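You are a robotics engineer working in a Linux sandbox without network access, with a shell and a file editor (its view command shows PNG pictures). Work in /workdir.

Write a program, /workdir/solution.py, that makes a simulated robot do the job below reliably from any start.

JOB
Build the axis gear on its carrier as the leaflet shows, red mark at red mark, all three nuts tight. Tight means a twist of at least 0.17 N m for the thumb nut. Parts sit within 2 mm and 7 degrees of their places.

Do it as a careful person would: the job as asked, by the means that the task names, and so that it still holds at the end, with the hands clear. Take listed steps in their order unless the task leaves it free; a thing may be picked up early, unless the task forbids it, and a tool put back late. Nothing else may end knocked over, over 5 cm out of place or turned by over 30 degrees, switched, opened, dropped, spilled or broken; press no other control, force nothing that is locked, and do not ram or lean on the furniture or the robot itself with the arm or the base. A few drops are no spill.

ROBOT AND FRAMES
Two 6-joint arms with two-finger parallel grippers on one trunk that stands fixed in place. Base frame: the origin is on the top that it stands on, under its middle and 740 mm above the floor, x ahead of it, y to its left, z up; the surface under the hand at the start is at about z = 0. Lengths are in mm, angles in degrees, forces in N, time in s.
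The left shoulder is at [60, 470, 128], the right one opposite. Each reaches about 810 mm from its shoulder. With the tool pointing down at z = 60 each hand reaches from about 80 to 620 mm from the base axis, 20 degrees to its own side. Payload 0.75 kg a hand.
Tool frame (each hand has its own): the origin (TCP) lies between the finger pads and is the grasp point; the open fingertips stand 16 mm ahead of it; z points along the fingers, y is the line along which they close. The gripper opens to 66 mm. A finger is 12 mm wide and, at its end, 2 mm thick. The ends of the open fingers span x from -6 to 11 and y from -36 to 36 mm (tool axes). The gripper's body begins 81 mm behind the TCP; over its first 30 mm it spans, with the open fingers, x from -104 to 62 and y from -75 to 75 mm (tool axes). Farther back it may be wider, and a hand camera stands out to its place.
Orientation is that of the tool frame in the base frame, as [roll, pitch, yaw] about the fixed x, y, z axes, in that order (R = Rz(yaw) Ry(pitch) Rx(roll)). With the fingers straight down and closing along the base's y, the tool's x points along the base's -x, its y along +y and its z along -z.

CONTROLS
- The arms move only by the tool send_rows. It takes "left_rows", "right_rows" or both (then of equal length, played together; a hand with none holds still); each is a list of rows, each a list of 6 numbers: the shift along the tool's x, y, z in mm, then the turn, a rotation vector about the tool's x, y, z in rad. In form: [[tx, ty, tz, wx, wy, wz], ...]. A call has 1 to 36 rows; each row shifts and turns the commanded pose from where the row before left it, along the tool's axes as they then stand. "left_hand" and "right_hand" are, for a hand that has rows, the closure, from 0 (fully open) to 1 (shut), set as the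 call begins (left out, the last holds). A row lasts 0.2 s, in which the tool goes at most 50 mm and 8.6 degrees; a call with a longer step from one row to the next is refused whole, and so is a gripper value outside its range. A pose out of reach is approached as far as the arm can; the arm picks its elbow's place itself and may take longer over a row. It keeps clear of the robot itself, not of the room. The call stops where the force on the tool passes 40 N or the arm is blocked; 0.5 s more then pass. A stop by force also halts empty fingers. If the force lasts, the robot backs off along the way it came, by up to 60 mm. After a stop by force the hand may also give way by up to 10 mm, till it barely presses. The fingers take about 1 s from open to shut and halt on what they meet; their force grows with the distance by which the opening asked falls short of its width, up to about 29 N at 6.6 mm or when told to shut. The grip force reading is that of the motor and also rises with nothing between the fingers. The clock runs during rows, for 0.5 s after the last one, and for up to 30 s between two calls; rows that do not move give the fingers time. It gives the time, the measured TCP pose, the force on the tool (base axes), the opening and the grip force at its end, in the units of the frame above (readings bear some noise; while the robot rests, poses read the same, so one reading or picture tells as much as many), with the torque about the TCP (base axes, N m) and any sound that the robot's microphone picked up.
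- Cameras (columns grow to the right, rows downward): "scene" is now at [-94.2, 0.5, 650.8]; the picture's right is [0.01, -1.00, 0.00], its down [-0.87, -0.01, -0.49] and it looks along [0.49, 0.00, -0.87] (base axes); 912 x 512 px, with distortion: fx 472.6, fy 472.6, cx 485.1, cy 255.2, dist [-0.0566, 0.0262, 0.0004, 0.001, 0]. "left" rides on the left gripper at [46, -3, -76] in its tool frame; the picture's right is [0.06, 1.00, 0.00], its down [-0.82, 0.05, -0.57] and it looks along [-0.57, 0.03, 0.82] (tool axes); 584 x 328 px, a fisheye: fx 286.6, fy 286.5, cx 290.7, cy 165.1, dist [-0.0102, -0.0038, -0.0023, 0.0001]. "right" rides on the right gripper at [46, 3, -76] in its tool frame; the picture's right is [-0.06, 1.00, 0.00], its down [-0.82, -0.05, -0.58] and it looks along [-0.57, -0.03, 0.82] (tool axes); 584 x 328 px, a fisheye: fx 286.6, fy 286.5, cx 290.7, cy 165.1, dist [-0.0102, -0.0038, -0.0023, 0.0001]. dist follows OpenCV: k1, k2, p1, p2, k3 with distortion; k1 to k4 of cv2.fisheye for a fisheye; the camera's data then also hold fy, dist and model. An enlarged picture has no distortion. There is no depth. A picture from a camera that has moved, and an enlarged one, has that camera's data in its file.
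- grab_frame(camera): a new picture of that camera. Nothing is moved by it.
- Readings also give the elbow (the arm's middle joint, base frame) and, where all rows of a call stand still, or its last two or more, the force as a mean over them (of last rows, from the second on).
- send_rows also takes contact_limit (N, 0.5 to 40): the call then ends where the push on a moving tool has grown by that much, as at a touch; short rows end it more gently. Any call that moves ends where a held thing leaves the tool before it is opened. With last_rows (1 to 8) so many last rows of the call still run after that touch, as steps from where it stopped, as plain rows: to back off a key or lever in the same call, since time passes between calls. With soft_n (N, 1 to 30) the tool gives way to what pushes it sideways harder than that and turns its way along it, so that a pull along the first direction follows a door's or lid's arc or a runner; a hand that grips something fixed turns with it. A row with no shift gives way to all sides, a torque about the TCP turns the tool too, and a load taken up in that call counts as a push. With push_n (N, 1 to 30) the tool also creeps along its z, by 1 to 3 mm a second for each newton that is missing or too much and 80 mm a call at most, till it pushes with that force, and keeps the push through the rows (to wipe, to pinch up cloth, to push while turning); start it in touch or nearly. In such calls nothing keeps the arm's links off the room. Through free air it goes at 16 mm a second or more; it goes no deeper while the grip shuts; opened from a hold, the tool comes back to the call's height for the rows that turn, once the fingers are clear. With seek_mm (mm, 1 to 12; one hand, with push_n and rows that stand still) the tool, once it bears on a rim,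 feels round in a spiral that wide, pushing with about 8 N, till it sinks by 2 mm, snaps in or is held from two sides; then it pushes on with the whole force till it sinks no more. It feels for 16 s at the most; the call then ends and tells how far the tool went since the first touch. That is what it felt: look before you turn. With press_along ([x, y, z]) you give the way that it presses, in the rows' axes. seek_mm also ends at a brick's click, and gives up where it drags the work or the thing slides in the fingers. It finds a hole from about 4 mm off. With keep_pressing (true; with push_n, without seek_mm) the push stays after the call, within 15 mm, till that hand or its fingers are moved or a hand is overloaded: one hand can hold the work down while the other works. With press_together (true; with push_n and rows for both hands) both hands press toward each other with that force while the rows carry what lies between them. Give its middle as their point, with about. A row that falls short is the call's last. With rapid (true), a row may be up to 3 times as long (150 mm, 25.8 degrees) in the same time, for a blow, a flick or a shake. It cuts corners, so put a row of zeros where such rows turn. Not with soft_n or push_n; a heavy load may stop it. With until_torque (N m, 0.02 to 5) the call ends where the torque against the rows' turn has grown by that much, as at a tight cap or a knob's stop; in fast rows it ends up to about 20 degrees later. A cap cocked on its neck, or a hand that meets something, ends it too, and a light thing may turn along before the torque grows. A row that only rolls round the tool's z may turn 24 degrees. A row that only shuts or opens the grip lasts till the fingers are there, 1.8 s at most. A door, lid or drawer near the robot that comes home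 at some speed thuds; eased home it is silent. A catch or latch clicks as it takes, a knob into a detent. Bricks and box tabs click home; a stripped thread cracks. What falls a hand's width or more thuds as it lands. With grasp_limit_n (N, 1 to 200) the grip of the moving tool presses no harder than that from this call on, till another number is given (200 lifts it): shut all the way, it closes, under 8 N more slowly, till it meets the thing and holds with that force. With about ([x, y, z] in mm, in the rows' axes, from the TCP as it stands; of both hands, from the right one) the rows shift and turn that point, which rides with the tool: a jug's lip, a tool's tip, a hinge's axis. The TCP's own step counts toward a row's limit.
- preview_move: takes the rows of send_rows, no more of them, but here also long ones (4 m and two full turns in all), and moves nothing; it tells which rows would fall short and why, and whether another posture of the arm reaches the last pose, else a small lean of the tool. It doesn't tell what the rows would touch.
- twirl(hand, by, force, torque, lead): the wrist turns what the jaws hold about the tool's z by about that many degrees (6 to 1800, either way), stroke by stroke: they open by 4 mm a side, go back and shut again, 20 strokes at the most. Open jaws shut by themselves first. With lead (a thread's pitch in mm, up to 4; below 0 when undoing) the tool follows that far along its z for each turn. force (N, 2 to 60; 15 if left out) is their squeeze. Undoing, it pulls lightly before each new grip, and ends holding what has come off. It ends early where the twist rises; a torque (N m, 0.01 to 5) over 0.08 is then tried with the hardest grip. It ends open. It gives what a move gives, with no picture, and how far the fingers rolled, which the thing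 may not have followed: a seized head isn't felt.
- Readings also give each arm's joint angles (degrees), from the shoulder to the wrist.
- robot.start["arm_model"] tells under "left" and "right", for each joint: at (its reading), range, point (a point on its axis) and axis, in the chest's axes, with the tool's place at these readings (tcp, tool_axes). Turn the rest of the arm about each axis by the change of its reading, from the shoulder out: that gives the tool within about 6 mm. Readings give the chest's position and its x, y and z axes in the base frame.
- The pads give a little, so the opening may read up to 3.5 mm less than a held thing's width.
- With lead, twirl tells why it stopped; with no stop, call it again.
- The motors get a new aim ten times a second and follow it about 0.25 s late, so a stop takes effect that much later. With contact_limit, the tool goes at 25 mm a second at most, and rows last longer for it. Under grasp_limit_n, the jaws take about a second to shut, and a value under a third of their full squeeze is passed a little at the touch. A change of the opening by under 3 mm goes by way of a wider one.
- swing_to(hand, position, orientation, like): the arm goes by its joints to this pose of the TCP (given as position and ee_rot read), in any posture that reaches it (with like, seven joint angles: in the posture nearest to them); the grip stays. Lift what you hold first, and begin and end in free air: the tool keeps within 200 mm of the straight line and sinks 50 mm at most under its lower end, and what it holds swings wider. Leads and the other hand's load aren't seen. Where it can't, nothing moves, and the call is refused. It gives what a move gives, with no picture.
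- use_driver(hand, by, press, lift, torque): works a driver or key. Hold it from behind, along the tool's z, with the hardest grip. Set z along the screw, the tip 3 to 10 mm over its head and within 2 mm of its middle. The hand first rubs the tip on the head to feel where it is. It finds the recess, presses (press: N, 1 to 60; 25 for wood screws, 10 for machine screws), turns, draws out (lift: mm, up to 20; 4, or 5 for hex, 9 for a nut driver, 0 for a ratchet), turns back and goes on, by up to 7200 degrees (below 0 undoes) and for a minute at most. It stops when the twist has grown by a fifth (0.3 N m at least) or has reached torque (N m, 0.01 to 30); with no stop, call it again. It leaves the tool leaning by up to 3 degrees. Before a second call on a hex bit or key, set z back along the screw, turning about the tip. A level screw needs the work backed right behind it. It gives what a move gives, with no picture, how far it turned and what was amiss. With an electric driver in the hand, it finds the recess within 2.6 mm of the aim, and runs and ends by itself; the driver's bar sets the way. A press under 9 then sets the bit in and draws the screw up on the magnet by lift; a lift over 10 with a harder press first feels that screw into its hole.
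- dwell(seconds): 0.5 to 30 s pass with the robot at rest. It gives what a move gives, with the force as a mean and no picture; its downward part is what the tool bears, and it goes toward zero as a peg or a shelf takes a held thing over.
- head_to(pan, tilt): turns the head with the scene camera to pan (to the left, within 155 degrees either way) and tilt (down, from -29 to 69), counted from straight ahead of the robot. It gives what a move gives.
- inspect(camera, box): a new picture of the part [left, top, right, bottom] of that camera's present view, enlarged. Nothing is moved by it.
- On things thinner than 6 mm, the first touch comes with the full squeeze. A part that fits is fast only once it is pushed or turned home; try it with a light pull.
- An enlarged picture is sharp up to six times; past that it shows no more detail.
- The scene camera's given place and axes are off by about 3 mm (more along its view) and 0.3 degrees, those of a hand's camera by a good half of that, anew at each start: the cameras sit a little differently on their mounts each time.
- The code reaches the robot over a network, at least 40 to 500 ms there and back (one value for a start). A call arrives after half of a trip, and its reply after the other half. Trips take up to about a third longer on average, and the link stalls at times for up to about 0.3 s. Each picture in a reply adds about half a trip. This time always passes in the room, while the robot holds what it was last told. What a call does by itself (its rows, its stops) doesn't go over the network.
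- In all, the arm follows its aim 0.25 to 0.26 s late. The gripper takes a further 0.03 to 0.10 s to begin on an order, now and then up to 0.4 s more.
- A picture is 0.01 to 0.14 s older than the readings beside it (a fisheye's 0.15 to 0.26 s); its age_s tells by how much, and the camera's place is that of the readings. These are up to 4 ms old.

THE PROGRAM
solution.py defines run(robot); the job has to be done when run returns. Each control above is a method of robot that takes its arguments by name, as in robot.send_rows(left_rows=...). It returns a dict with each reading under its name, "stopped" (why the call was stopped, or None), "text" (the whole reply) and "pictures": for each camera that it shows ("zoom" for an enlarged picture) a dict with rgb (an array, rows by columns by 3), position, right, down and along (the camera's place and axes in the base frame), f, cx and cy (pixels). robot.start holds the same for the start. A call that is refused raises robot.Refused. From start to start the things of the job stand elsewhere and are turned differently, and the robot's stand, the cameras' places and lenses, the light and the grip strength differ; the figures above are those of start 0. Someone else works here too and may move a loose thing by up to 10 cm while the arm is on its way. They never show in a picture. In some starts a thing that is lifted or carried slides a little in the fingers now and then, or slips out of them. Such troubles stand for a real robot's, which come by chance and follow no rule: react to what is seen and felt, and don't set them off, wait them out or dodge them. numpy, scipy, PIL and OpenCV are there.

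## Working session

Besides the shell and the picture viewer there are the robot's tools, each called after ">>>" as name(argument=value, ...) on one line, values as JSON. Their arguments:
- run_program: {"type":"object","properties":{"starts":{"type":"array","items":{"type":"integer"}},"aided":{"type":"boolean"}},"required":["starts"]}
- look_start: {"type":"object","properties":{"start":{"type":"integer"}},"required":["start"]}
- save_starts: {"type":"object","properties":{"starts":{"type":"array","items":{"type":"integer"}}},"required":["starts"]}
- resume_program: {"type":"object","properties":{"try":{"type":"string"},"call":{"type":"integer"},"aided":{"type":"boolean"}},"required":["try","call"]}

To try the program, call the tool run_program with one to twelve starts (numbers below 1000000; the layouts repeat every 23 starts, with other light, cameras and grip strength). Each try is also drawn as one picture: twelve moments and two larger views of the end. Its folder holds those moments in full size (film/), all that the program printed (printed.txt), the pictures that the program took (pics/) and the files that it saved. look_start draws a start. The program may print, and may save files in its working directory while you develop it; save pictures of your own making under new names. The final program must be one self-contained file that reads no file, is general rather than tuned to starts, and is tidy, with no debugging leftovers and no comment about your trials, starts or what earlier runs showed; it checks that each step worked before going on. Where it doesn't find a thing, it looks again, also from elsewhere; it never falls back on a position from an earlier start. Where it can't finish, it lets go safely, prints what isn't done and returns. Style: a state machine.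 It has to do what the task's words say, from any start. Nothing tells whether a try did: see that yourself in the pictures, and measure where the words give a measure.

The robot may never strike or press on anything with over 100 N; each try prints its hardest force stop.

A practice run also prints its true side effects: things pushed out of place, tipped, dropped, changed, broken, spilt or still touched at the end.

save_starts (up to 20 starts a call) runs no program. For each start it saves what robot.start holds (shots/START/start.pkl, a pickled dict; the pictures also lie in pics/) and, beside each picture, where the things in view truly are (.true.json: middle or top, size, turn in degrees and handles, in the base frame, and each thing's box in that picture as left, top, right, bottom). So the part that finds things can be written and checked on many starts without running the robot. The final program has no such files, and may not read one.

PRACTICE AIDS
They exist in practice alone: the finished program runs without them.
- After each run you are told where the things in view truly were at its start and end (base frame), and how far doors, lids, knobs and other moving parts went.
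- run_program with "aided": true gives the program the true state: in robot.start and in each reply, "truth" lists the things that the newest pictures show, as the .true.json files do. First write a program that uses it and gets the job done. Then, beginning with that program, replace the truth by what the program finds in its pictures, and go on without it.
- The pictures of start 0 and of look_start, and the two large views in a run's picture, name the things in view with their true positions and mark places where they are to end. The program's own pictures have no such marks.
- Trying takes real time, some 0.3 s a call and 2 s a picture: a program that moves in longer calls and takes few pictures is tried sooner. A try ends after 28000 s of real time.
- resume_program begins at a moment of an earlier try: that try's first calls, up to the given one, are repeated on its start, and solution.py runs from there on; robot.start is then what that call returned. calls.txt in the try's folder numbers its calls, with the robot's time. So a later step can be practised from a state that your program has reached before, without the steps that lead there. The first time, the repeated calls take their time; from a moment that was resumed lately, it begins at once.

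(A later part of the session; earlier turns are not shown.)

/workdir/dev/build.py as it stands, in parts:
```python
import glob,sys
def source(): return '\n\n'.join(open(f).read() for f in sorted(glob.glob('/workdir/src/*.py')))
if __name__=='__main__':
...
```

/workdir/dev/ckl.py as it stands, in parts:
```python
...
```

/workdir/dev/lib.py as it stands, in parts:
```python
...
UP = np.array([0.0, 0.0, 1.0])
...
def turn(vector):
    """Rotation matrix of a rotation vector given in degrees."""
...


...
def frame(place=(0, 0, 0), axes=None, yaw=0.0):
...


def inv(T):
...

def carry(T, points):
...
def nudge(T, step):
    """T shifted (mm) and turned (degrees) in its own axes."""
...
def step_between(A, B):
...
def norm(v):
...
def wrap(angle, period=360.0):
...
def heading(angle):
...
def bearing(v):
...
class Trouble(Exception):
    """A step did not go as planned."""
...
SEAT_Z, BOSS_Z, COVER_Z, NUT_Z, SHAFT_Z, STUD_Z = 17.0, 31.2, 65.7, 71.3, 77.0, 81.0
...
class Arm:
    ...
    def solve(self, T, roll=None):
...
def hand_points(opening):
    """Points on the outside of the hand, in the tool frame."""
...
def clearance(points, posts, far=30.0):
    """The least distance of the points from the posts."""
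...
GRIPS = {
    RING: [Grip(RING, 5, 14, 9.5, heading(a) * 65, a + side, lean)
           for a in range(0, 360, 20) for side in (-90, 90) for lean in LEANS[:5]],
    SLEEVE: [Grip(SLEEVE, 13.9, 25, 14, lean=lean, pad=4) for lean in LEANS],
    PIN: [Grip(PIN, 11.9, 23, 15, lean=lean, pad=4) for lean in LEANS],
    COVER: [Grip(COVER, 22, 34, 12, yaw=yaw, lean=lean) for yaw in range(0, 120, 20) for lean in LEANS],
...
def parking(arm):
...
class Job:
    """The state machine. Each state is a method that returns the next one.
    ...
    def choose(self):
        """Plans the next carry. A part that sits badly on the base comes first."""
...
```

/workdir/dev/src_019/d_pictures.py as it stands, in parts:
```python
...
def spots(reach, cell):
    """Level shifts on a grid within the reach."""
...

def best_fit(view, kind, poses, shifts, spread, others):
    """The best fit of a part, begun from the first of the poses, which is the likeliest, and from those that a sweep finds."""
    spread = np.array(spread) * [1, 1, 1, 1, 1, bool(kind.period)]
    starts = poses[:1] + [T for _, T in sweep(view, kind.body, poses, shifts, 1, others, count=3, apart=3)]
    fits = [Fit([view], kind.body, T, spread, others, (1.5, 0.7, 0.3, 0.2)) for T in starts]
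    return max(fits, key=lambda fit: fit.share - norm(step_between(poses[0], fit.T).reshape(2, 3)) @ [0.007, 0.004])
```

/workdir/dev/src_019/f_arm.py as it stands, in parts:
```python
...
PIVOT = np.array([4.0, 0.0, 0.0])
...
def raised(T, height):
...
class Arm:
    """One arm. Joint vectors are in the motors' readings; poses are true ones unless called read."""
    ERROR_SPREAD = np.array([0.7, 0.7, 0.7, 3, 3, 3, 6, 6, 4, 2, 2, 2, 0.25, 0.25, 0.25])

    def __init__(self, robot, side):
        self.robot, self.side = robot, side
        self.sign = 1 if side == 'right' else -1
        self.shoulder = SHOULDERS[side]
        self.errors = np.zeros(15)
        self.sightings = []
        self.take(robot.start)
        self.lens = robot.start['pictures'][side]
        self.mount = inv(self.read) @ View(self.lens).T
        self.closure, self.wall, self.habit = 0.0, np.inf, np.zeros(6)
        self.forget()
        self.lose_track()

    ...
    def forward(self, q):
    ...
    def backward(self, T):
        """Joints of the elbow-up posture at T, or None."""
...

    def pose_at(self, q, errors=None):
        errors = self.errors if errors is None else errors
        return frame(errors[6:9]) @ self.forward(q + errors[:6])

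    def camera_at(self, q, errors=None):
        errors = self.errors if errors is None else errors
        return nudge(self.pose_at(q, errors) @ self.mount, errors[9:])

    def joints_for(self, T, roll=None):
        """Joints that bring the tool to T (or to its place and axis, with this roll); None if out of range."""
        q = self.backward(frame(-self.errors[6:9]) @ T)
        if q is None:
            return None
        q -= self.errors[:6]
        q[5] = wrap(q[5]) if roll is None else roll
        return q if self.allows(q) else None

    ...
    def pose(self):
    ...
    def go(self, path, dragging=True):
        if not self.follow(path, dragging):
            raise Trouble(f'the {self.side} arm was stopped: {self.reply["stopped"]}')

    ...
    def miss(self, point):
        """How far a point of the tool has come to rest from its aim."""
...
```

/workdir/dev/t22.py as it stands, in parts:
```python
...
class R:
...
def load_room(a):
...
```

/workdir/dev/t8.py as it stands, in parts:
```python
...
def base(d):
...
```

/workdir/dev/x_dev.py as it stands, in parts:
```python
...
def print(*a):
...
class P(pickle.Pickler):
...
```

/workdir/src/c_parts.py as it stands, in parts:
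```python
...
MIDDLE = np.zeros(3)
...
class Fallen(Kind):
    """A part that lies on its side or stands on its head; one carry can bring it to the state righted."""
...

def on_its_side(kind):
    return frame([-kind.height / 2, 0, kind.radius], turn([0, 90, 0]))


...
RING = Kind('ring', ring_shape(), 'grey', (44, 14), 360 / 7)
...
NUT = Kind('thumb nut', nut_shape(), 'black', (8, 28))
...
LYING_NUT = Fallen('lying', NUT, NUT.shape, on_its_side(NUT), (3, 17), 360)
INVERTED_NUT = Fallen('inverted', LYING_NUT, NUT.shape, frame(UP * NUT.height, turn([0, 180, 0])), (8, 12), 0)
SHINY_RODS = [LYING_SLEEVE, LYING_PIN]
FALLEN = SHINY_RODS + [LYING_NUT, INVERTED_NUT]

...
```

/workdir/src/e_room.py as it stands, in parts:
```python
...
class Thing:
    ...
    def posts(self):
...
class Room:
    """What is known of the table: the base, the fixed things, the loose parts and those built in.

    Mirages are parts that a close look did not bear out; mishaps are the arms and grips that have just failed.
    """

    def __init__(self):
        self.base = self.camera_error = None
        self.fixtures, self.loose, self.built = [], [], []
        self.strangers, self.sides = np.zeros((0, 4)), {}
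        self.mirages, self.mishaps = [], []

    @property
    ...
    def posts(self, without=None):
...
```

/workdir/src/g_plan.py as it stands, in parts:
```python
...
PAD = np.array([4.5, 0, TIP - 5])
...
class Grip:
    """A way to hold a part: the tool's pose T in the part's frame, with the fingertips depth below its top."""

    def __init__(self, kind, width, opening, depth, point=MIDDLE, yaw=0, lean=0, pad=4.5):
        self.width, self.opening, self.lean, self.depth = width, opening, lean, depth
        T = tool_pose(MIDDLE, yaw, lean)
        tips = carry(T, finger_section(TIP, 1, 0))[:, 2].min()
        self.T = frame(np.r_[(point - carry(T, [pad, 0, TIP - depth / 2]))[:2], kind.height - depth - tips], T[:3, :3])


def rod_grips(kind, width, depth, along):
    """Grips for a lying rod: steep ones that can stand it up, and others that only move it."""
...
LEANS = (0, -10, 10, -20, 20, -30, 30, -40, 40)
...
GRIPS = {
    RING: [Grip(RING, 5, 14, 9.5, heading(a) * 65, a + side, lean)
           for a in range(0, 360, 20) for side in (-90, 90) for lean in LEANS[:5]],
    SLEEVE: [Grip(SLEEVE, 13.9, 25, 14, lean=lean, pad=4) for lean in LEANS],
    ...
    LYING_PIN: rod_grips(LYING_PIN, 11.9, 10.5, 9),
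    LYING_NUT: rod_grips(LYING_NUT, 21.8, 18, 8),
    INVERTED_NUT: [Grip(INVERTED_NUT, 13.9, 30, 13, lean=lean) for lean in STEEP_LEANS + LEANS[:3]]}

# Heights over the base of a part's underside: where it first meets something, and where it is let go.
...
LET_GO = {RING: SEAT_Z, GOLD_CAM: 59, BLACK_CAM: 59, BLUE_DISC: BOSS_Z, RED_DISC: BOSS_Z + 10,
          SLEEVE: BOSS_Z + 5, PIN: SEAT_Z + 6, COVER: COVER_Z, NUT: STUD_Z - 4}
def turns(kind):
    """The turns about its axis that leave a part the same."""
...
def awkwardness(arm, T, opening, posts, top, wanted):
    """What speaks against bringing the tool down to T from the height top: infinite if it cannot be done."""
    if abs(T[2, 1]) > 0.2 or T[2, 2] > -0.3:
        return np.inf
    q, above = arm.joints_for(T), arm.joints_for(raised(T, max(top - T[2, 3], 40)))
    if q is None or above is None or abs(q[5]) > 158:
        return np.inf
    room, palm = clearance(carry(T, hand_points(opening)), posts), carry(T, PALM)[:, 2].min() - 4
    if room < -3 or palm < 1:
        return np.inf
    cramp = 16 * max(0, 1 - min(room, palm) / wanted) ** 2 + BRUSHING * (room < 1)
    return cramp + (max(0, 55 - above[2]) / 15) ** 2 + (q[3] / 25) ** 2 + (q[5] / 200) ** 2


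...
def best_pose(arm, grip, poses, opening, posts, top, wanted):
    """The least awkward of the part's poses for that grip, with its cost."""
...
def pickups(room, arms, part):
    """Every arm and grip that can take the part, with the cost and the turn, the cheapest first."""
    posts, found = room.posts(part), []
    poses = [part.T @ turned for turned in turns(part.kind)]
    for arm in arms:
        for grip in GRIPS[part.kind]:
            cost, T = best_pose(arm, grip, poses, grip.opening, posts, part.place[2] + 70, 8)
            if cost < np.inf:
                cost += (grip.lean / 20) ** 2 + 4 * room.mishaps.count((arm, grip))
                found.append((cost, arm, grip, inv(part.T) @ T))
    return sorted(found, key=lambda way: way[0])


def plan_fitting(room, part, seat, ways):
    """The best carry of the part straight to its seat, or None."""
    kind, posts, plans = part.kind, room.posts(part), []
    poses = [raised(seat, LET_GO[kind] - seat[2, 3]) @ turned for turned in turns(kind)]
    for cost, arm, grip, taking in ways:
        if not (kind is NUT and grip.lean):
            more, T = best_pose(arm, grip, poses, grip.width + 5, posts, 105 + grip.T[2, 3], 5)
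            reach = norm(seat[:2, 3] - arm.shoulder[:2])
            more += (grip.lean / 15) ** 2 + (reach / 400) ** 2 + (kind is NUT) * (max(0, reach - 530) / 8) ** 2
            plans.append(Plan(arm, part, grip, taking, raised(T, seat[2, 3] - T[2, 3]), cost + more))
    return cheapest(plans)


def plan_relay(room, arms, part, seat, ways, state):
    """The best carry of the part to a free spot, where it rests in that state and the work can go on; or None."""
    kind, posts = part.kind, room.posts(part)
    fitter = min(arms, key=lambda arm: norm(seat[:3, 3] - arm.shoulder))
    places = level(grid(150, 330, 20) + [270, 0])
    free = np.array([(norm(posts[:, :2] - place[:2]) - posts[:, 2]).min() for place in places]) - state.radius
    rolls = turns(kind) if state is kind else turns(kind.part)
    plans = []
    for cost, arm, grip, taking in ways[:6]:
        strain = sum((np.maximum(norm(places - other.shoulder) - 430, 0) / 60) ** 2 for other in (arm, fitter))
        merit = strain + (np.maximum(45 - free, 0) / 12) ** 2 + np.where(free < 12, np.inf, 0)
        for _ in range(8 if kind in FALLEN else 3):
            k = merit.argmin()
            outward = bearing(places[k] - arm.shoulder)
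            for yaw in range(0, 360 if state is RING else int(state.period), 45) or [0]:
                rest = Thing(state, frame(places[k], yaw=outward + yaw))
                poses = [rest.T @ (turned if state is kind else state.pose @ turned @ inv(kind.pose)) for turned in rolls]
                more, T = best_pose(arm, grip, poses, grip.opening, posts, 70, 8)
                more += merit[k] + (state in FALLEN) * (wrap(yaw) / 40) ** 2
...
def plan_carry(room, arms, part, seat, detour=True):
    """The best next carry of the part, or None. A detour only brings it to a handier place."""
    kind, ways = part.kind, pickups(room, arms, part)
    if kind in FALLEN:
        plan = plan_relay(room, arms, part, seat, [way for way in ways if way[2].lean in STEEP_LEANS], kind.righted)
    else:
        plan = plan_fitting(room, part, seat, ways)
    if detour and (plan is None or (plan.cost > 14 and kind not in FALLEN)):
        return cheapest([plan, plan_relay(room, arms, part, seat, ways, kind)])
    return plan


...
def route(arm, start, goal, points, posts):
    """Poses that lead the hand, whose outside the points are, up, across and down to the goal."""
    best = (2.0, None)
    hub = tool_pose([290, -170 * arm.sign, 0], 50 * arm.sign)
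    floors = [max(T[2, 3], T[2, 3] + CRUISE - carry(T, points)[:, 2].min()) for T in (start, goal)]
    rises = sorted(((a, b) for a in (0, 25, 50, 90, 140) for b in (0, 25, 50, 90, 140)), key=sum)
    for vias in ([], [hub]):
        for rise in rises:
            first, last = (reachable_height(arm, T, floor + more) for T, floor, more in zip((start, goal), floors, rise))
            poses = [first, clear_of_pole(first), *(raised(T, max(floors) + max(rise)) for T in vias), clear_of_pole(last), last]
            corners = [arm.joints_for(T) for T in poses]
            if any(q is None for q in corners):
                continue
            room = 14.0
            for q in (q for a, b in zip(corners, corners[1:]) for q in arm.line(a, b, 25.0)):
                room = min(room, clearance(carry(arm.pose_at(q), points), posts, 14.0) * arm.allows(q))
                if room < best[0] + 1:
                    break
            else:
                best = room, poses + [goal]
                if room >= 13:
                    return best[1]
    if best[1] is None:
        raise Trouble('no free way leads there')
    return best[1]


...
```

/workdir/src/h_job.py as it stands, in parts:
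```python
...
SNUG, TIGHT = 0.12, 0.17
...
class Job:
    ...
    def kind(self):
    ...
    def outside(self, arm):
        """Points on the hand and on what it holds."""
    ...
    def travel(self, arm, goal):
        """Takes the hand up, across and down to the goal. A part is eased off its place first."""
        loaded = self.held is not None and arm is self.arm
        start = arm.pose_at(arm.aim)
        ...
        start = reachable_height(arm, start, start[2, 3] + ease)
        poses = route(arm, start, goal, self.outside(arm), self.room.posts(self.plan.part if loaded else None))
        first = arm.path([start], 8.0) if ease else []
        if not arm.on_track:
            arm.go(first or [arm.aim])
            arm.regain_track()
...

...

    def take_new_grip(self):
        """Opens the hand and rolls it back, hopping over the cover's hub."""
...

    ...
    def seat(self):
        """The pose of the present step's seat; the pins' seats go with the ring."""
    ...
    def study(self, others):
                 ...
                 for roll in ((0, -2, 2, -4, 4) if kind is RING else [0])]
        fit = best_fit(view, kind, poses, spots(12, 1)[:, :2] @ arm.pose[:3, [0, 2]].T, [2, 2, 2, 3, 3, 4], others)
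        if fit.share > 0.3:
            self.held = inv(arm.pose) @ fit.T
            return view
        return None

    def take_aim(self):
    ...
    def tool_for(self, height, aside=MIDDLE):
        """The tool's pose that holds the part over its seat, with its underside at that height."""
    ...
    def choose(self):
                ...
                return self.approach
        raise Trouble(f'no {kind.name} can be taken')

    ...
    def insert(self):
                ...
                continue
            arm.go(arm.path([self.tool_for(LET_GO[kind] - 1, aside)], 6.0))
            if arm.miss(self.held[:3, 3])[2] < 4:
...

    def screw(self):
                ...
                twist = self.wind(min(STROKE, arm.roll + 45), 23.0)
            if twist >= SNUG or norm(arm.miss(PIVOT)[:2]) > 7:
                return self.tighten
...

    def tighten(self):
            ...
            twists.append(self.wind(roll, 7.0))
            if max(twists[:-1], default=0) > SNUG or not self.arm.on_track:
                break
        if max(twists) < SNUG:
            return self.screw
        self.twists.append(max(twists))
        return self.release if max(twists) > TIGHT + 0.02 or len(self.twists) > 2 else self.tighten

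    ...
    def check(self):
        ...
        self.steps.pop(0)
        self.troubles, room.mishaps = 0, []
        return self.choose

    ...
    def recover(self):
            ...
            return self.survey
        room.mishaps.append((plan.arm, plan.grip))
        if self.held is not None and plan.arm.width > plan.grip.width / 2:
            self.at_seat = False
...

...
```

```bash
cd /workdir; cp -r src dev/src_021; python - <<'E'
import re
def sub(f,a,b,n=1):
    p='/workdir/src/'+f; s=open(p).read(); assert s.count(a)>=1,(f,a); assert n!=1 or s.count(a)==1,(f,a,s.count(a)); open(p,'w').write(s.replace(a,b))
# slanting nut
sub('c_parts.py',"""def on_its_side(kind):
    return frame([-kind.height / 2, 0, kind.radius], turn([0, 90, 0]))""","""def on_its_side(kind, slant=0.0):
    return frame([-kind.height / 2, 0, kind.radius - 17 * np.sin(np.radians(slant))], turn([0, 90 - slant, 0]))""")
sub('c_parts.py',"""INVERTED_NUT = Fallen(""","""SLANTING_NUT = Fallen('slanting', NUT, NUT.shape, on_its_side(NUT, 13.5), (3, 17), 360)
INVERTED_NUT = Fallen(""")
sub('c_parts.py',"FALLEN = SHINY_RODS + [LYING_NUT, INVERTED_NUT]","FALLEN = SHINY_RODS + [LYING_NUT, SLANTING_NUT, INVERTED_NUT]")
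sub('g_plan.py',"""    LYING_NUT: rod_grips(LYING_NUT, 21.8, 18, 8),
""","""    LYING_NUT: rod_grips(LYING_NUT, 21.8, 18, 8),
    SLANTING_NUT: rod_grips(SLANTING_NUT, 21.8, 19, 7.5),
""")
# mishaps by pose
sub('e_room.py',"""    Mirages are parts that a close look did not bear out; mishaps are the arms and grips that have just failed.""","""    Mirages are parts that a close look did not bear out.""")
sub('e_room.py',"        self.mirages, self.mishaps = [], []\n","        self.mirages = []\n")
sub('f_arm.py',"        self.sightings = []\n","        self.sightings, self.mishaps, self.off_centre = [], [], 0.0\n")
sub('f_arm.py','''    """One arm. Joint vectors are in the motors' readings; poses are true ones unless called read."""''','''    """One arm. Joint vectors are in the motors' readings; poses are true ones unless called read.

    Mishaps are the poses at which the present step has gone wrong.
    """''')
sub('g_plan.py',"""    return cramp + (max(0, 55""","""    strikes = sum(norm(P[:2, 3] - T[:2, 3]) < 20 and norm(step_between(P, T)[3:]) < 22 for P in arm.mishaps)
    return cramp + 10 * strikes ** 2 + (max(0, 55""")
sub('g_plan.py',"""                cost += (grip.lean / 20) ** 2 + 4 * room.mishaps.count((arm, grip))
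                found.append((cost, arm, grip, inv(part.T) @ T))""","""                found.append((cost + grip.weakness + (grip.lean / 20) ** 2, arm, grip, inv(part.T) @ T))""")
sub('h_job.py',"        room.mishaps.append((plan.arm, plan.grip))\n","        plan.arm.mishaps.append(plan.arm.pose)\n")
sub('h_job.py',"""        self.troubles, room.mishaps = 0, []
""","""        self.troubles = 0
        for arm in self.arms:
            arm.mishaps = []
""")
sub('g_plan.py',"(plan.cost > 14 and kind not in FALLEN))","plan.cost > (45 if kind in FALLEN else 14))")
sub('g_plan.py',"""        strain = sum((np.maximum(norm(places - other.shoulder) - 430, 0) / 60) ** 2 for other in (arm, fitter))
""","""        reach = np.array([norm(places - other.shoulder) for other in (arm, fitter)])
        strain = ((np.maximum(reach - 430, 0) / 60) ** 2 + (np.maximum(280 - reach, 0) / 12) ** 2).sum(0)
""")
# jaws' middle
sub('f_arm.py',"""    def pose_at(self, q, errors=None):
        errors = self.errors if errors is None else errors
        return frame(errors[6:9]) @ self.forward(q + errors[:6])

    def camera_at(self, q, errors=None):
        errors = self.errors if errors is None else errors
        return nudge(self.pose_at(q, errors) @ self.mount, errors[9:])
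""","""    def pose_at(self, q):
        return frame(self.errors[6:9]) @ self.forward(q + self.errors[:6]) @ frame([0, self.off_centre, 0])

    def camera_at(self, q, errors=None):
        errors = self.errors if errors is None else errors
        return nudge(frame(errors[6:9]) @ self.forward(q + errors[:6]) @ self.mount, errors[9:])
""")
sub('f_arm.py',"q = self.backward(frame(-self.errors[6:9]) @ T)","q = self.backward(frame(-self.errors[6:9]) @ T @ frame([0, -self.off_centre, 0]))")
sub('d_pictures.py',"def best_fit(view, kind, poses, shifts, spread, others):","def best_fit(view, kind, poses, shifts, spread, others, trust=1.0):")
sub('d_pictures.py',"fit.share - norm(step_between","fit.share - trust * norm(step_between")
sub('h_job.py',"""        fit = best_fit(view, kind, poses, spots(12, 1)[:, :2] @ arm.pose[:3, [0, 2]].T, [2, 2, 2, 3, 3, 4], others)
        if fit.share > 0.3:
            self.held = inv(arm.pose) @ fit.T
            return view
        return None
""","""        fit = best_fit(view, kind, poses, spots(12, 1)[:, :2] @ arm.pose[:3, [0, 2]].T, [2, 2, 2, 3, 3, 4], others, 2.0)
        if fit.share > 0.45:
            arm.off_centre += 0.4 * np.clip(carry(inv(arm.pose) @ fit.T @ self.plan.grip.T, PAD)[1], -2, 2)
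        if fit.share > 0.2:
            self.held = inv(arm.pose) @ fit.T
        return view if fit.share > 0.13 else None
""")
# ring grips
sub('g_plan.py','''    """A way to hold a part: the tool's pose T in the part's frame, with the fingertips depth below its top."""

    def __init__(self, kind, width, opening, depth, point=MIDDLE, yaw=0, lean=0, pad=4.5):
        self.width, self.opening, self.lean, self.depth = width, opening, lean, depth
''','''    """A way to hold a part: the tool's pose T in the part's frame, with the fingertips depth below its top.

    Where the fingers would be in the way at the seat, the part is let go that much early.
    """

    def __init__(self, kind, width, opening, depth, point=MIDDLE, yaw=0, lean=0, pad=4.5, early=0, weakness=0):
        self.width, self.opening, self.lean, self.depth = width, opening, lean, depth
        self.early, self.weakness = early, weakness
''')
sub('g_plan.py',"""    RING: [Grip(RING, 5, 14, 9.5, heading(a) * 65, a + side, lean)
           for a in range(0, 360, 20) for side in (-90, 90) for lean in LEANS[:5]],""","""    RING: [Grip(RING, 26.1, 36, 19, heading(a) * 54.4, a + side, lean, early=10)
           for a in range(5, 360, 10) for side in (-90, 90) for lean in LEANS[:3]]
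    + [Grip(RING, 5, 14, 10, heading(a) * 65, a + side, lean, weakness=30)
       for a in range(0, 360, 30) for side in (-90, 90) for lean in LEANS[:5]],""")
sub('g_plan.py',"""    poses = [raised(seat, LET_GO[kind] - seat[2, 3]) @ turned for turned in turns(kind)]
    for cost, arm, grip, taking in ways:
        if not (kind is NUT and grip.lean):
""","""    poses = [raised(seat, LET_GO[kind] - seat[2, 3]) @ turned for turned in turns(kind)]
    for cost, arm, grip, taking in ways:
        if not (kind is NUT and grip.lean):
            early = [raised(T, grip.early) for T in poses]
""")
sub('g_plan.py',"best_pose(arm, grip, poses, grip.width + 5, posts, 105","best_pose(arm, grip, early, grip.width + 5, posts, 105")
sub('h_job.py',"self.tool_for(LET_GO[kind] - 1, aside)","self.tool_for(LET_GO[kind] + self.plan.grip.early - 1, aside)")
# short hops
sub('h_job.py',"""        poses = route(arm, start, goal, self.outside(arm), self.room.posts(self.plan.part if loaded else None))
""","""        poses = route(arm, start, goal, self.outside(arm), self.room.posts(self.plan.part if loaded else None))
""")
sub('g_plan.py',"""    best = (2.0, None)
    hub""","""    if norm(goal[:2, 3] - start[:2, 3]) < 8 and norm(step_between(start, goal)[3:]) < 8:
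        return [goal]
    best = (2.0, None)
    hub""")
# tightening
sub('h_job.py',"""            if twist >= SNUG or norm(arm.miss(PIVOT)[:2]) > 7:""","""            if twist >= SNUG or self.rolled_aside():""")
sub('h_job.py',"""            if max(twists[:-1], default=0) > SNUG or not self.arm.on_track:
                break
        if max(twists) < SNUG:
            return self.screw
""","""            if max(twists[:-1], default=0) > SNUG or self.rolled_aside() or not self.arm.on_track:
                break
        if max(twists) < SNUG and not self.rolled_aside():
            return self.screw
""")
sub('h_job.py',"""    def take_new_grip(self):""","""    def rolled_aside(self):
        \"\"\"Whether the hand has rolled round the knob, as it does once that stands fast.\"\"\"
        return norm(self.arm.miss(PIVOT)[:2]) > 4.5

    def take_new_grip(self):""")
sub('h_job.py',"""        raise Trouble(f'no {kind.name} can be taken')""","""        self.troubles += 2
        raise Trouble(f'no {kind.name} can be taken')""")
sub('f_arm.py',"""            raise Trouble(f'the {self.side} arm was stopped: {self.reply["stopped"]}')""","""            raise Trouble(f'the {self.side} arm fell short: {self.reply["stopped"] or "out of reach"}')""")
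E
cd dev; cat t22.py | head -40; ls /tmp/room_*
```

```text
from dbg import *
import sys,time
class R:
    start=pickle.load(open('/workdir/shots/0/start.pkl','rb')); Refused=KeyError
def load_room(a):
    b,f,l,s=pickle.load(open(f'/tmp/room_{a}.pkl','rb')); room=Room(); mk=lambda L:[Thing(KN[n],T) for n,T in L]
    room.base=mk(b)[0]; room.fixtures=mk(f); room.loose=mk(l); room.strangers=s; return room
if __name__=='__main__':
  for a in sys.argv[1:]:
    job=Job(R()); job.room=room=load_room(a); print('start',a,'base',room.base.place)
    for arm in job.arms: arm.wall=620 if arm.side=='right' else 900; arm.aim=arm.solve(parking(arm))
    n=0
    while job.steps and n<40:
        n+=1; t=time.time()
        try: job.choose()
        except Trouble as e: print('  TROUBLE',e); job.steps.pop(0); continue
        p=job.plan; t1=time.time()-t; arm=p.arm; msg=''
        try:
            g=job.grasp_pose(); rise=free_rise(g,hand_points(p.grip.opening),room.posts(),p.grip.depth+16); r1=route(arm,arm.pose_at(arm.aim),raised(g,rise),hand_points(p.grip.opening),room.posts())
            job.held=inv(p.grip.T); job.seen=room.base.T; arm.width=p.grip.width; arm.closure=1
            goal=p.goal@p.grip.T if p.rest else job.tool_for(ENTRY[job.kind]); rise2=free_rise(goal,job.outside(arm),room.posts(p.part),20)
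            r2=route(arm,raised(g,12),raised(goal,rise2),job.outside(arm),room.posts(p.part)); arm.aim=arm.solve(r2[-1]); msg='rise %d %d'%(rise,rise2)
        except Trouble as e: msg='ROUTE '+str(e)
        job.held=None
        if p.rest or p.cost>12 or 'ROUTE' in msg or t1>3 or p.part.kind in FALLEN: print('  %-18s %s %-5s lean %3d cost %.1f t %.1f+%.1f'%(p.part.kind.name,p.part.place,arm.side,p.grip.lean,p.cost,t1,time.time()-t-t1),'-> %s %s'%(p.rest.kind.name,p.rest.place) if p.rest else '',msg)
        if p.rest: room.loose=[p.rest if x is p.part else x for x in room.loose]
        else: room.loose.remove(p.part); p.part.T=upright(p.goal); room.built.append(p.part); job.steps.pop(0)
/tmp/room_0.pkl
/tmp/room_1.pkl
/tmp/room_10.pkl
/tmp/room_11.pkl
/tmp/room_2.pkl
/tmp/room_3.pkl
/tmp/room_4.pkl
/tmp/room_5.pkl
/tmp/room_6.pkl
/tmp/room_7.pkl
/tmp/room_8.pkl
/tmp/room_9.pkl
/tmp/room_d2.pkl
/tmp/room_d5.pkl
/tmp/room_x.pkl
```

```bash
cd /workdir/dev; cat > t46.py <<'E'
import ckl
from t22 import *
room=load_room(0); seat=room.base.T@frame(UP*(SEAT_Z+10))
for g in GRIPS[RING]:
    if g.early:
        P=carry(seat@g.T,hand_points(g.width+5)); c=clearance(P,room.base.posts); c2=clearance(P,room.base.posts[-4:])
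        a=bearing(carry(g.T,PAD))
        if c>0.5 and 0<a<120: print('a %.0f side %.0f lean %d  %.1f studs %.1f'%(a,wrap(bearing(-g.T[:3,0])-a),g.lean,c,c2))
for a in range(12):
    job=Job(R()); job.room=room=load_room(a)
    for arm in job.arms: arm.wall=620 if arm.side=='right' else 900; arm.aim=arm.solve(parking(arm))
    t=time.time(); job.choose(); p=job.plan
    print(a,p.part.place,p.arm.side,'w',p.grip.width,'lean',p.grip.lean,'cost %.1f'%p.cost,'relay',p.rest and p.rest.place,'%.1fs'%(time.time()-t),'studs %.1f'%clearance(carry(raised(p.goal,10)@p.grip.T,hand_points(31)),room.base.posts[-4:]))
E
python t46.py
```

```text
a 34 side 91 lean -10  1.8 studs 3.7
a 44 side -89 lean 10  1.6 studs 1.6
a 45 side 90 lean 0  1.5 studs 1.5
a 44 side 91 lean -10  1.8 studs 6.4
a 55 side -90 lean 0  0.5 studs 0.5
a 54 side -89 lean 10  1.6 studs 1.6
a 55 side 90 lean 0  1.8 studs 3.8
a 54 side 91 lean -10  1.6 studs 1.6
a 56 side 89 lean 10  0.7 studs 0.7
a 65 side -90 lean 0  1.8 studs 3.8
a 66 side -91 lean -10  1.6 studs 1.6
a 64 side -89 lean 10  0.7 studs 0.7
a 65 side 90 lean 0  0.5 studs 0.5
a 66 side 89 lean 10  1.6 studs 1.6
a 75 side -90 lean 0  1.5 studs 1.5
a 76 side -91 lean -10  1.8 studs 6.4
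a 76 side 89 lean 10  1.6 studs 1.6
a 86 side -91 lean -10  1.8 studs 3.7
0 [346.07 161.3    0.  ] left w 26.1 lean 0 cost 8.5 relay None 0.5s studs 3.8
1 [198.63 275.16   0.  ] left w 26.1 lean 0 cost 8.3 relay None 0.6s studs 3.8
2 [ 81.68 232.23   0.  ] left w 26.1 lean 0 cost 7.8 relay None 0.5s studs 3.8
3 [139.99 140.88   0.  ] left w 26.1 lean 0 cost 8.7 relay None 0.6s studs 3.8
4 [ 87.4  273.73   0.  ] left w 26.1 lean 0 cost 8.1 relay None 0.4s studs 3.8
5 [202.84 228.44   0.  ] left w 26.1 lean 0 cost 8.6 relay None 0.5s studs 3.8
6 [163.25  64.02   0.  ] right w 26.1 lean 0 cost 8.1 relay None 0.7s studs 3.8
7 [156.61 240.98   0.  ] left w 26.1 lean 0 cost 8.2 relay None 0.5s studs 3.8
8 [206.84 175.75   0.  ] left w 26.1 lean 0 cost 8.3 relay None 0.5s studs 3.8
9 [127.66 160.35   0.  ] left w 26.1 lean 0 cost 8.6 relay None 0.5s studs 3.8
10 [323.74 180.97   0.  ] left w 26.1 lean 0 cost 8.5 relay None 0.3s studs 3.8
11 [262.97 177.31   0.  ] left w 26.1 lean 0 cost 8.3 relay None 0.5s studs 3.8
```

```bash
cd /workdir/dev; python mk.py --stop "len(job.steps)<19 or job.troubles>2" >/dev/null
```

```text
(no output)
```

>>> run_program(starts=[120,115,125,135,122,117,128,108])

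```text
start 120: the program ran to its end; ended at 171 s after 89 calls; force stops 0; side effects: none; picture: runs/024_start120/film.png
truly, at the start (base frame, mm): pin ring middle [205.0, 231.0, 13.0], turned 103.0 degrees; gold cam middle [189.0, 103.0, 5.0], turned -79.0 degrees; blue disc middle [355.0, 193.0, 5.0], turned -86.0 degrees; black cam middle [103.0, 349.0, 5.0], turned -21.0 degrees; red disc middle [458.0, 350.0, 5.0], turned 10.0 degrees; ring pin middle [454.0, 44.0, 24.0], turned 148.0 degrees; ring pin middle [397.0, -214.0, 24.0], turned -36.0 degrees; ring pin middle [435.0, -73.0, 24.0], turned 147.0 degrees; ring pin middle [445.0, -354.0, 24.0], turned -37.0 degrees; ring pin middle [147.0, -148.0, 24.0], turned 174.0 degrees; ring pin middle [122.0, 36.0, 24.0], turned 48.0 degrees; ring pin middle [144.0, -219.0, 24.0], turned -111.0 degrees; roller sleeve middle [399.0, -354.0, 17.0], turned 61.0 degrees; roller sleeve middle [441.0, -179.0, 17.0], turned -93.0 degrees; roller sleeve middle [153.0, -33.0, 17.0], turned 31.0 degrees; carrier cover middle [552.0, -284.0, 11.0], turned -97.0 degrees
truly, at the end (base frame, mm): pin ring middle [305.0, 20.0, 31.0], turned -90.0 degrees; gold cam middle [189.0, 103.0, 5.0], turned -79.0 degrees; blue disc middle [355.0, 193.0, 5.0], turned -86.0 degrees; black cam middle [103.0, 349.0, 5.0], turned -21.0 degrees; red disc middle [458.0, 350.0, 5.0], turned 10.0 degrees; ring pin middle [454.0, 44.0, 24.0], turned 148.0 degrees; ring pin middle [397.0, -214.0, 24.0], turned -36.0 degrees; ring pin middle [435.0, -73.0, 24.0], turned 147.0 degrees; ring pin middle [445.0, -354.0, 24.0], turned -37.0 degrees; ring pin middle [147.0, -148.0, 24.0], turned 174.0 degrees; ring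 pin middle [122.0, 36.0, 24.0], turned 48.0 degrees; ring pin middle [144.0, -219.0, 24.0], turned -111.0 degrees; roller sleeve middle [399.0, -354.0, 17.0], turned 61.0 degrees; roller sleeve middle [441.0, -179.0, 17.0], turned -93.0 degrees; roller sleeve middle [153.0, -33.0, 17.0], turned 31.0 degrees; carrier cover middle [552.0, -284.0, 11.0], turned -97.0 degrees
trouble: the ring is not where it was
calls 89 real 348 s left 18

start 115: the program ran to its end; ended at 108 s after 69 calls; force stops 0; side effects: none; picture: runs/024_start115/film.png
truly, at the start (base frame, mm): pin ring middle [350.0, 157.0, 13.0], turned -92.0 degrees; gold cam middle [409.0, -5.0, 5.0], turned -87.0 degrees; blue disc middle [122.0, 256.0, 5.0], turned -166.0 degrees; black cam middle [471.0, 213.0, 5.0], turned 81.0 degrees; red disc middle [452.0, 343.0, 5.0], turned 131.0 degrees; ring pin middle [191.0, -48.0, 24.0], turned -143.0 degrees; ring pin middle [92.0, -285.0, 24.0], turned -79.0 degrees; ring pin middle [416.0, -45.0, 24.0], turned 2.0 degrees; ring pin middle [412.0, -426.0, 24.0], turned 140.0 degrees; ring pin middle [436.0, 48.0, 24.0], turned -29.0 degrees; ring pin middle [243.0, 87.0, 24.0], turned -102.0 degrees; ring pin middle [184.0, -89.0, 24.0], turned -43.0 degrees; roller sleeve middle [378.0, -181.0, 17.0], turned -111.0 degrees; roller sleeve middle [114.0, 67.0, 17.0], turned -53.0 degrees; roller sleeve middle [159.0, -362.0, 17.0], turned 165.0 degrees; carrier cover middle [451.0, -180.0, 11.0], turned -66.0 degrees
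truly, at the end (base frame, mm): pin ring middle [305.0, -30.0, 31.0], turned -90.0 degrees; gold cam middle [409.0, -5.0, 5.0], turned -87.0 degrees; blue disc middle [122.0, 256.0, 5.0], turned -166.0 degrees; black cam middle [471.0, 213.0, 5.0], turned 81.0 degrees; red disc middle [452.0, 343.0, 5.0], turned 131.0 degrees; ring pin middle [191.0, -48.0, 24.0], turned -143.0 degrees; ring pin middle [92.0, -285.0, 24.0], turned -79.0 degrees; ring pin middle [416.0, -45.0, 24.0], turned 2.0 degrees; ring pin middle [412.0, -426.0, 24.0], turned 140.0 degrees; ring pin middle [436.0, 48.0, 24.0], turned -29.0 degrees; ring pin middle [243.0, 87.0, 24.0], turned -102.0 degrees; ring pin middle [184.0, -89.0, 24.0], turned -43.0 degrees; roller sleeve middle [378.0, -181.0, 17.0], turned -111.0 degrees; roller sleeve middle [114.0, 67.0, 17.0], turned -53.0 degrees; roller sleeve middle [159.0, -362.0, 17.0], turned 165.0 degrees; carrier cover middle [451.0, -180.0, 11.0], turned -66.0 degrees
calls 69 real 266 s left 18

start 125: the program ran to its end; ended at 122 s after 69 calls; force stops 0; side effects: none; picture: runs/024_start125/film.png
truly, at the start (base frame, mm): pin ring middle [329.0, 184.0, 13.0], turned -81.0 degrees; gold cam middle [148.0, -74.0, 5.0], turned 3.0 degrees; blue disc middle [67.0, 148.0, 5.0], turned -174.0 degrees; black cam middle [170.0, 171.0, 5.0], turned 30.0 degrees; red disc middle [302.0, 378.0, 5.0], turned -2.0 degrees; ring pin middle [240.0, -120.0, 24.0], turned 147.0 degrees; ring pin middle [386.0, -353.0, 24.0], turned 63.0 degrees; ring pin middle [179.0, -318.0, 24.0], turned 151.0 degrees; ring pin middle [376.0, -153.0, 24.0], turned 32.0 degrees; ring pin middle [367.0, -201.0, 24.0], turned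 20.0 degrees; ring pin middle [175.0, -126.0, 24.0], turned -119.0 degrees; ring pin middle [430.0, -413.0, 24.0], turned 11.0 degrees; roller sleeve middle [424.0, -168.0, 17.0], turned -123.0 degrees; roller sleeve middle [173.0, 37.0, 17.0], turned 149.0 degrees; roller sleeve middle [477.0, -40.0, 17.0], turned 26.0 degrees; carrier cover middle [469.0, -322.0, 11.0], turned 21.0 degrees
truly, at the end (base frame, mm): pin ring middle [305.0, -30.0, 31.0], turned -90.0 degrees; gold cam middle [148.0, -74.0, 5.0], turned 3.0 degrees; blue disc middle [67.0, 148.0, 5.0], turned -174.0 degrees; black cam middle [170.0, 171.0, 5.0], turned 30.0 degrees; red disc middle [302.0, 378.0, 5.0], turned -2.0 degrees; ring pin middle [240.0, -120.0, 24.0], turned 147.0 degrees; ring pin middle [386.0, -353.0, 24.0], turned 63.0 degrees; ring pin middle [179.0, -318.0, 24.0], turned 151.0 degrees; ring pin middle [376.0, -153.0, 24.0], turned 32.0 degrees; ring pin middle [367.0, -201.0, 24.0], turned 20.0 degrees; ring pin middle [175.0, -126.0, 24.0], turned -119.0 degrees; ring pin middle [430.0, -413.0, 24.0], turned 11.0 degrees; roller sleeve middle [424.0, -168.0, 17.0], turned -123.0 degrees; roller sleeve middle [173.0, 37.0, 17.0], turned 149.0 degrees; roller sleeve middle [477.0, -40.0, 17.0], turned 26.0 degrees; carrier cover middle [469.0, -322.0, 11.0], turned 21.0 degrees
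calls 69 real 255 s left 18

start 135: the program ran to its end; ended at 118 s after 68 calls; force stops 0; side effects: none; picture: runs/024_start135/film.png
truly, at the start (base frame, mm): pin ring middle [257.0, 205.0, 13.0], turned 169.0 degrees; gold cam middle [111.0, 99.0, 5.0], turned -22.0 degrees; blue disc middle [439.0, 183.0, 5.0], turned 127.0 degrees; black cam middle [579.0, 305.0, 5.0], turned 75.0 degrees; red disc middle [320.0, 383.0, 5.0], turned 2.0 degrees; ring pin middle [412.0, -114.0, 24.0], turned -178.0 degrees; ring pin middle [503.0, -166.0, 24.0], turned 133.0 degrees; ring pin middle [454.0, -17.0, 24.0], turned 48.0 degrees; ring pin middle [398.0, -144.0, 24.0], turned 144.0 degrees; ring pin middle [102.0, -152.0, 24.0], turned -123.0 degrees; ring pin middle [352.0, -329.0, 24.0], turned -169.0 degrees; ring pin middle [174.0, 91.0, 24.0], turned 159.0 degrees; roller sleeve middle [191.0, 47.0, 17.0], turned 135.0 degrees; roller sleeve middle [397.0, -284.0, 17.0], turned 98.0 degrees; roller sleeve middle [142.0, -338.0, 17.0], turned -64.0 degrees; carrier cover middle [141.0, -73.0, 11.0], turned -26.0 degrees
truly, at the end (base frame, mm): pin ring middle [305.0, 20.0, 31.0], turned -90.0 degrees; gold cam middle [111.0, 99.0, 5.0], turned -22.0 degrees; blue disc middle [439.0, 183.0, 5.0], turned 127.0 degrees; black cam middle [579.0, 305.0, 5.0], turned 75.0 degrees; red disc middle [320.0, 383.0, 5.0], turned 2.0 degrees; ring pin middle [412.0, -114.0, 24.0], turned -178.0 degrees; ring pin middle [503.0, -166.0, 24.0], turned 133.0 degrees; ring pin middle [454.0, -17.0, 24.0], turned 48.0 degrees; ring pin middle [398.0, -144.0, 24.0], turned 144.0 degrees; ring pin middle [102.0, -152.0, 24.0], turned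 -123.0 degrees; ring pin middle [352.0, -329.0, 24.0], turned -169.0 degrees; ring pin middle [174.0, 91.0, 24.0], turned 159.0 degrees; roller sleeve middle [191.0, 47.0, 17.0], turned 135.0 degrees; roller sleeve middle [397.0, -284.0, 17.0], turned 98.0 degrees; roller sleeve middle [142.0, -338.0, 17.0], turned -64.0 degrees; carrier cover middle [141.0, -73.0, 11.0], turned -26.0 degrees
calls 68 real 247 s left 18

start 122: the program ran to its end; ended at 104 s after 66 calls; force stops 0; side effects: none; picture: runs/024_start122/film.png
truly, at the start (base frame, mm): pin ring middle [156.0, 244.0, 13.0], turned 94.0 degrees; gold cam middle [418.0, 450.0, 5.0], turned -25.0 degrees; blue disc middle [213.0, 485.0, 5.0], turned 172.0 degrees; black cam middle [290.0, 240.0, 5.0], turned -22.0 degrees; red disc middle [376.0, 336.0, 5.0], turned -177.0 degrees; ring pin middle [376.0, -62.0, 24.0], turned 36.0 degrees; ring pin middle [80.0, 16.0, 24.0], turned -171.0 degrees; ring pin middle [133.0, -40.0, 24.0], turned -67.0 degrees; ring pin middle [91.0, -276.0, 24.0], turned 17.0 degrees; ring pin middle [363.0, 44.0, 24.0], turned 173.0 degrees; ring pin middle [375.0, -14.0, 24.0], turned 144.0 degrees; ring pin middle [82.0, -21.0, 24.0], turned 107.0 degrees; roller sleeve middle [143.0, -80.0, 17.0], turned -9.0 degrees; roller sleeve middle [464.0, -265.0, 17.0], turned -121.0 degrees; roller sleeve middle [136.0, 38.0, 17.0], turned -164.0 degrees; carrier cover middle [391.0, -144.0, 11.0], turned -100.0 degrees
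truly, at the end (base frame, mm): pin ring middle [255.0, 70.0, 31.0], turned -90.0 degrees; gold cam middle [418.0, 450.0, 5.0], turned -25.0 degrees; blue disc middle [213.0, 485.0, 5.0], turned 172.0 degrees; black cam middle [290.0, 240.0, 5.0], turned -22.0 degrees; red disc middle [376.0, 336.0, 5.0], turned -177.0 degrees; ring pin middle [376.0, -62.0, 24.0], turned 36.0 degrees; ring pin middle [80.0, 16.0, 24.0], turned -171.0 degrees; ring pin middle [133.0, -40.0, 24.0], turned -67.0 degrees; ring pin middle [91.0, -276.0, 24.0], turned 17.0 degrees; ring pin middle [363.0, 44.0, 24.0], turned 173.0 degrees; ring pin middle [375.0, -14.0, 24.0], turned 144.0 degrees; ring pin middle [82.0, -21.0, 24.0], turned 107.0 degrees; roller sleeve middle [143.0, -80.0, 17.0], turned -9.0 degrees; roller sleeve middle [464.0, -265.0, 17.0], turned -121.0 degrees; roller sleeve middle [136.0, 38.0, 17.0], turned -164.0 degrees; carrier cover middle [391.0, -144.0, 11.0], turned -100.0 degrees
calls 66 real 259 s left 18

start 117: the program ran to its end; ended at 101 s after 65 calls; force stops 0; side effects: none; picture: runs/024_start117/film.png
truly, at the start (base frame, mm): pin ring middle [87.0, 228.0, 13.0], turned 170.0 degrees; gold cam middle [110.0, 51.0, 5.0], turned 14.0 degrees; blue disc middle [305.0, 315.0, 5.0], turned -2.0 degrees; black cam middle [433.0, 73.0, 5.0], turned 160.0 degrees; red disc middle [493.0, 378.0, 5.0], turned 168.0 degrees; ring pin middle [375.0, 154.0, 24.0], turned 82.0 degrees; ring pin middle [100.0, -167.0, 24.0], turned 174.0 degrees; ring pin middle [192.0, -314.0, 24.0], turned -56.0 degrees; ring pin middle [343.0, 165.0, 24.0], turned -100.0 degrees; ring pin middle [327.0, -178.0, 24.0], turned -2.0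 degrees; ring pin middle [329.0, -230.0, 24.0], turned 108.0 degrees; ring pin middle [70.0, 3.0, 24.0], turned -176.0 degrees; roller sleeve middle [397.0, -3.0, 17.0], turned 141.0 degrees; roller sleeve middle [339.0, -64.0, 17.0], turned 71.0 degrees; roller sleeve middle [365.0, -256.0, 17.0], turned 157.0 degrees; carrier cover middle [409.0, -103.0, 11.0], turned 12.0 degrees
truly, at the end (base frame, mm): pin ring middle [255.0, 70.0, 31.0], turned -90.0 degrees; gold cam middle [110.0, 51.0, 5.0], turned 14.0 degrees; blue disc middle [305.0, 315.0, 5.0], turned -2.0 degrees; black cam middle [433.0, 73.0, 5.0], turned 160.0 degrees; red disc middle [493.0, 378.0, 5.0], turned 168.0 degrees; ring pin middle [375.0, 154.0, 24.0], turned 82.0 degrees; ring pin middle [100.0, -167.0, 24.0], turned 174.0 degrees; ring pin middle [192.0, -314.0, 24.0], turned -56.0 degrees; ring pin middle [343.0, 165.0, 24.0], turned -100.0 degrees; ring pin middle [327.0, -178.0, 24.0], turned -2.0 degrees; ring pin middle [329.0, -230.0, 24.0], turned 108.0 degrees; ring pin middle [70.0, 3.0, 24.0], turned -176.0 degrees; roller sleeve middle [397.0, -3.0, 17.0], turned 141.0 degrees; roller sleeve middle [339.0, -64.0, 17.0], turned 71.0 degrees; roller sleeve middle [365.0, -256.0, 17.0], turned 157.0 degrees; carrier cover middle [409.0, -103.0, 11.0], turned 12.0 degrees
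calls 65 real 241 s left 18

start 128: the program ran to its end; ended at 227 s after 107 calls; force stops 0; side effects: none; picture: runs/024_start128/film.png
truly, at the start (base frame, mm): pin ring middle [185.0, 121.0, 13.0], turned 97.0 degrees; gold cam middle [333.0, -173.0, 5.0], turned -78.0 degrees; blue disc middle [152.0, 291.0, 5.0], turned -46.0 degrees; black cam middle [489.0, 27.0, 5.0], turned 110.0 degrees; red disc middle [402.0, 254.0, 5.0], turned 158.0 degrees; ring pin middle [183.0, -163.0, 24.0], turned 85.0 degrees; ring pin middle [192.0, 20.0, 24.0], turned 93.0 degrees; ring pin middle [459.0, -285.0, 24.0], turned 68.0 degrees; ring pin middle [428.0, -169.0, 24.0], turned -153.0 degrees; ring pin middle [462.0, -115.0, 24.0], turned 0.0 degrees; ring pin middle [471.0, -368.0, 24.0], turned -2.0 degrees; ring pin middle [472.0, -509.0, 24.0], turned 68.0 degrees; roller sleeve middle [356.0, 84.0, 17.0], turned -11.0 degrees; roller sleeve middle [517.0, -377.0, 17.0], turned -94.0 degrees; roller sleeve middle [424.0, -366.0, 17.0], turned 52.0 degrees; carrier cover middle [128.0, -94.0, 11.0], turned 67.0 degrees
truly, at the end (base frame, mm): pin ring middle [305.0, -81.0, 31.0], turned -90.0 degrees; gold cam middle [333.0, -173.0, 5.0], turned -78.0 degrees; blue disc middle [152.0, 291.0, 5.0], turned -46.0 degrees; black cam middle [489.0, 27.0, 5.0], turned 110.0 degrees; red disc middle [402.0, 254.0, 5.0], turned 158.0 degrees; ring pin middle [183.0, -163.0, 24.0], turned 85.0 degrees; ring pin middle [192.0, 20.0, 24.0], turned 93.0 degrees; ring pin middle [459.0, -285.0, 24.0], turned 68.0 degrees; ring pin middle [428.0, -169.0, 24.0], turned -153.0 degrees; ring pin middle [462.0, -115.0, 24.0], turned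 0.0 degrees; ring pin middle [471.0, -368.0, 24.0], turned -2.0 degrees; ring pin middle [472.0, -509.0, 24.0], turned 68.0 degrees; roller sleeve middle [356.0, 84.0, 17.0], turned -11.0 degrees; roller sleeve middle [517.0, -377.0, 17.0], turned -94.0 degrees; roller sleeve middle [424.0, -366.0, 17.0], turned 52.0 degrees; carrier cover middle [128.0, -94.0, 11.0], turned 67.0 degrees
trouble: the ring does not go in
calls 107 real 409 s left 18

start 108: the program ran to its end; ended at 132 s after 69 calls; force stops 0; side effects: none; picture: runs/024_start108/film.png
truly, at the start (base frame, mm): pin ring middle [140.0, 253.0, 13.0], turned -168.0 degrees; gold cam middle [262.0, 238.0, 5.0], turned -97.0 degrees; blue disc middle [299.0, 420.0, 5.0], turned 97.0 degrees; black cam middle [161.0, 25.0, 5.0], turned 149.0 degrees; red disc middle [437.0, 366.0, 5.0], turned 145.0 degrees; ring pin middle [504.0, -26.0, 24.0], turned -140.0 degrees; ring pin middle [437.0, -68.0, 24.0], turned 92.0 degrees; ring pin middle [179.0, -97.0, 24.0], turned -15.0 degrees; ring pin middle [416.0, -226.0, 24.0], turned -88.0 degrees; ring pin middle [294.0, -307.0, 28.0], turned -124.0 degrees; ring pin middle [172.0, -58.0, 24.0], turned 169.0 degrees; ring pin middle [511.0, 78.0, 24.0], turned 99.0 degrees; roller sleeve middle [183.0, -213.0, 17.0], turned -71.0 degrees; roller sleeve middle [271.0, 155.0, 17.0], turned -112.0 degrees; roller sleeve middle [483.0, -220.0, 17.0], turned 47.0 degrees; carrier cover middle [334.0, 164.0, 11.0], turned 100.0 degrees
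truly, at the end (base frame, mm): pin ring middle [305.0, 20.0, 31.0], turned -89.0 degrees; gold cam middle [262.0, 238.0, 5.0], turned -97.0 degrees; blue disc middle [299.0, 420.0, 5.0], turned 97.0 degrees; black cam middle [161.0, 25.0, 5.0], turned 149.0 degrees; red disc middle [437.0, 366.0, 5.0], turned 145.0 degrees; ring pin middle [504.0, -26.0, 24.0], turned -140.0 degrees; ring pin middle [437.0, -68.0, 24.0], turned 92.0 degrees; ring pin middle [179.0, -97.0, 24.0], turned -15.0 degrees; ring pin middle [416.0, -226.0, 24.0], turned -88.0 degrees; ring pin middle [294.0, -307.0, 28.0], turned -124.0 degrees; ring pin middle [172.0, -58.0, 24.0], turned 169.0 degrees; ring pin middle [511.0, 78.0, 24.0], turned 99.0 degrees; roller sleeve middle [183.0, -213.0, 17.0], turned -71.0 degrees; roller sleeve middle [271.0, 155.0, 17.0], turned -112.0 degrees; roller sleeve middle [483.0, -220.0, 17.0], turned 47.0 degrees; carrier cover middle [334.0, 164.0, 11.0], turned 100.0 degrees
calls 69 real 259 s left 18
```

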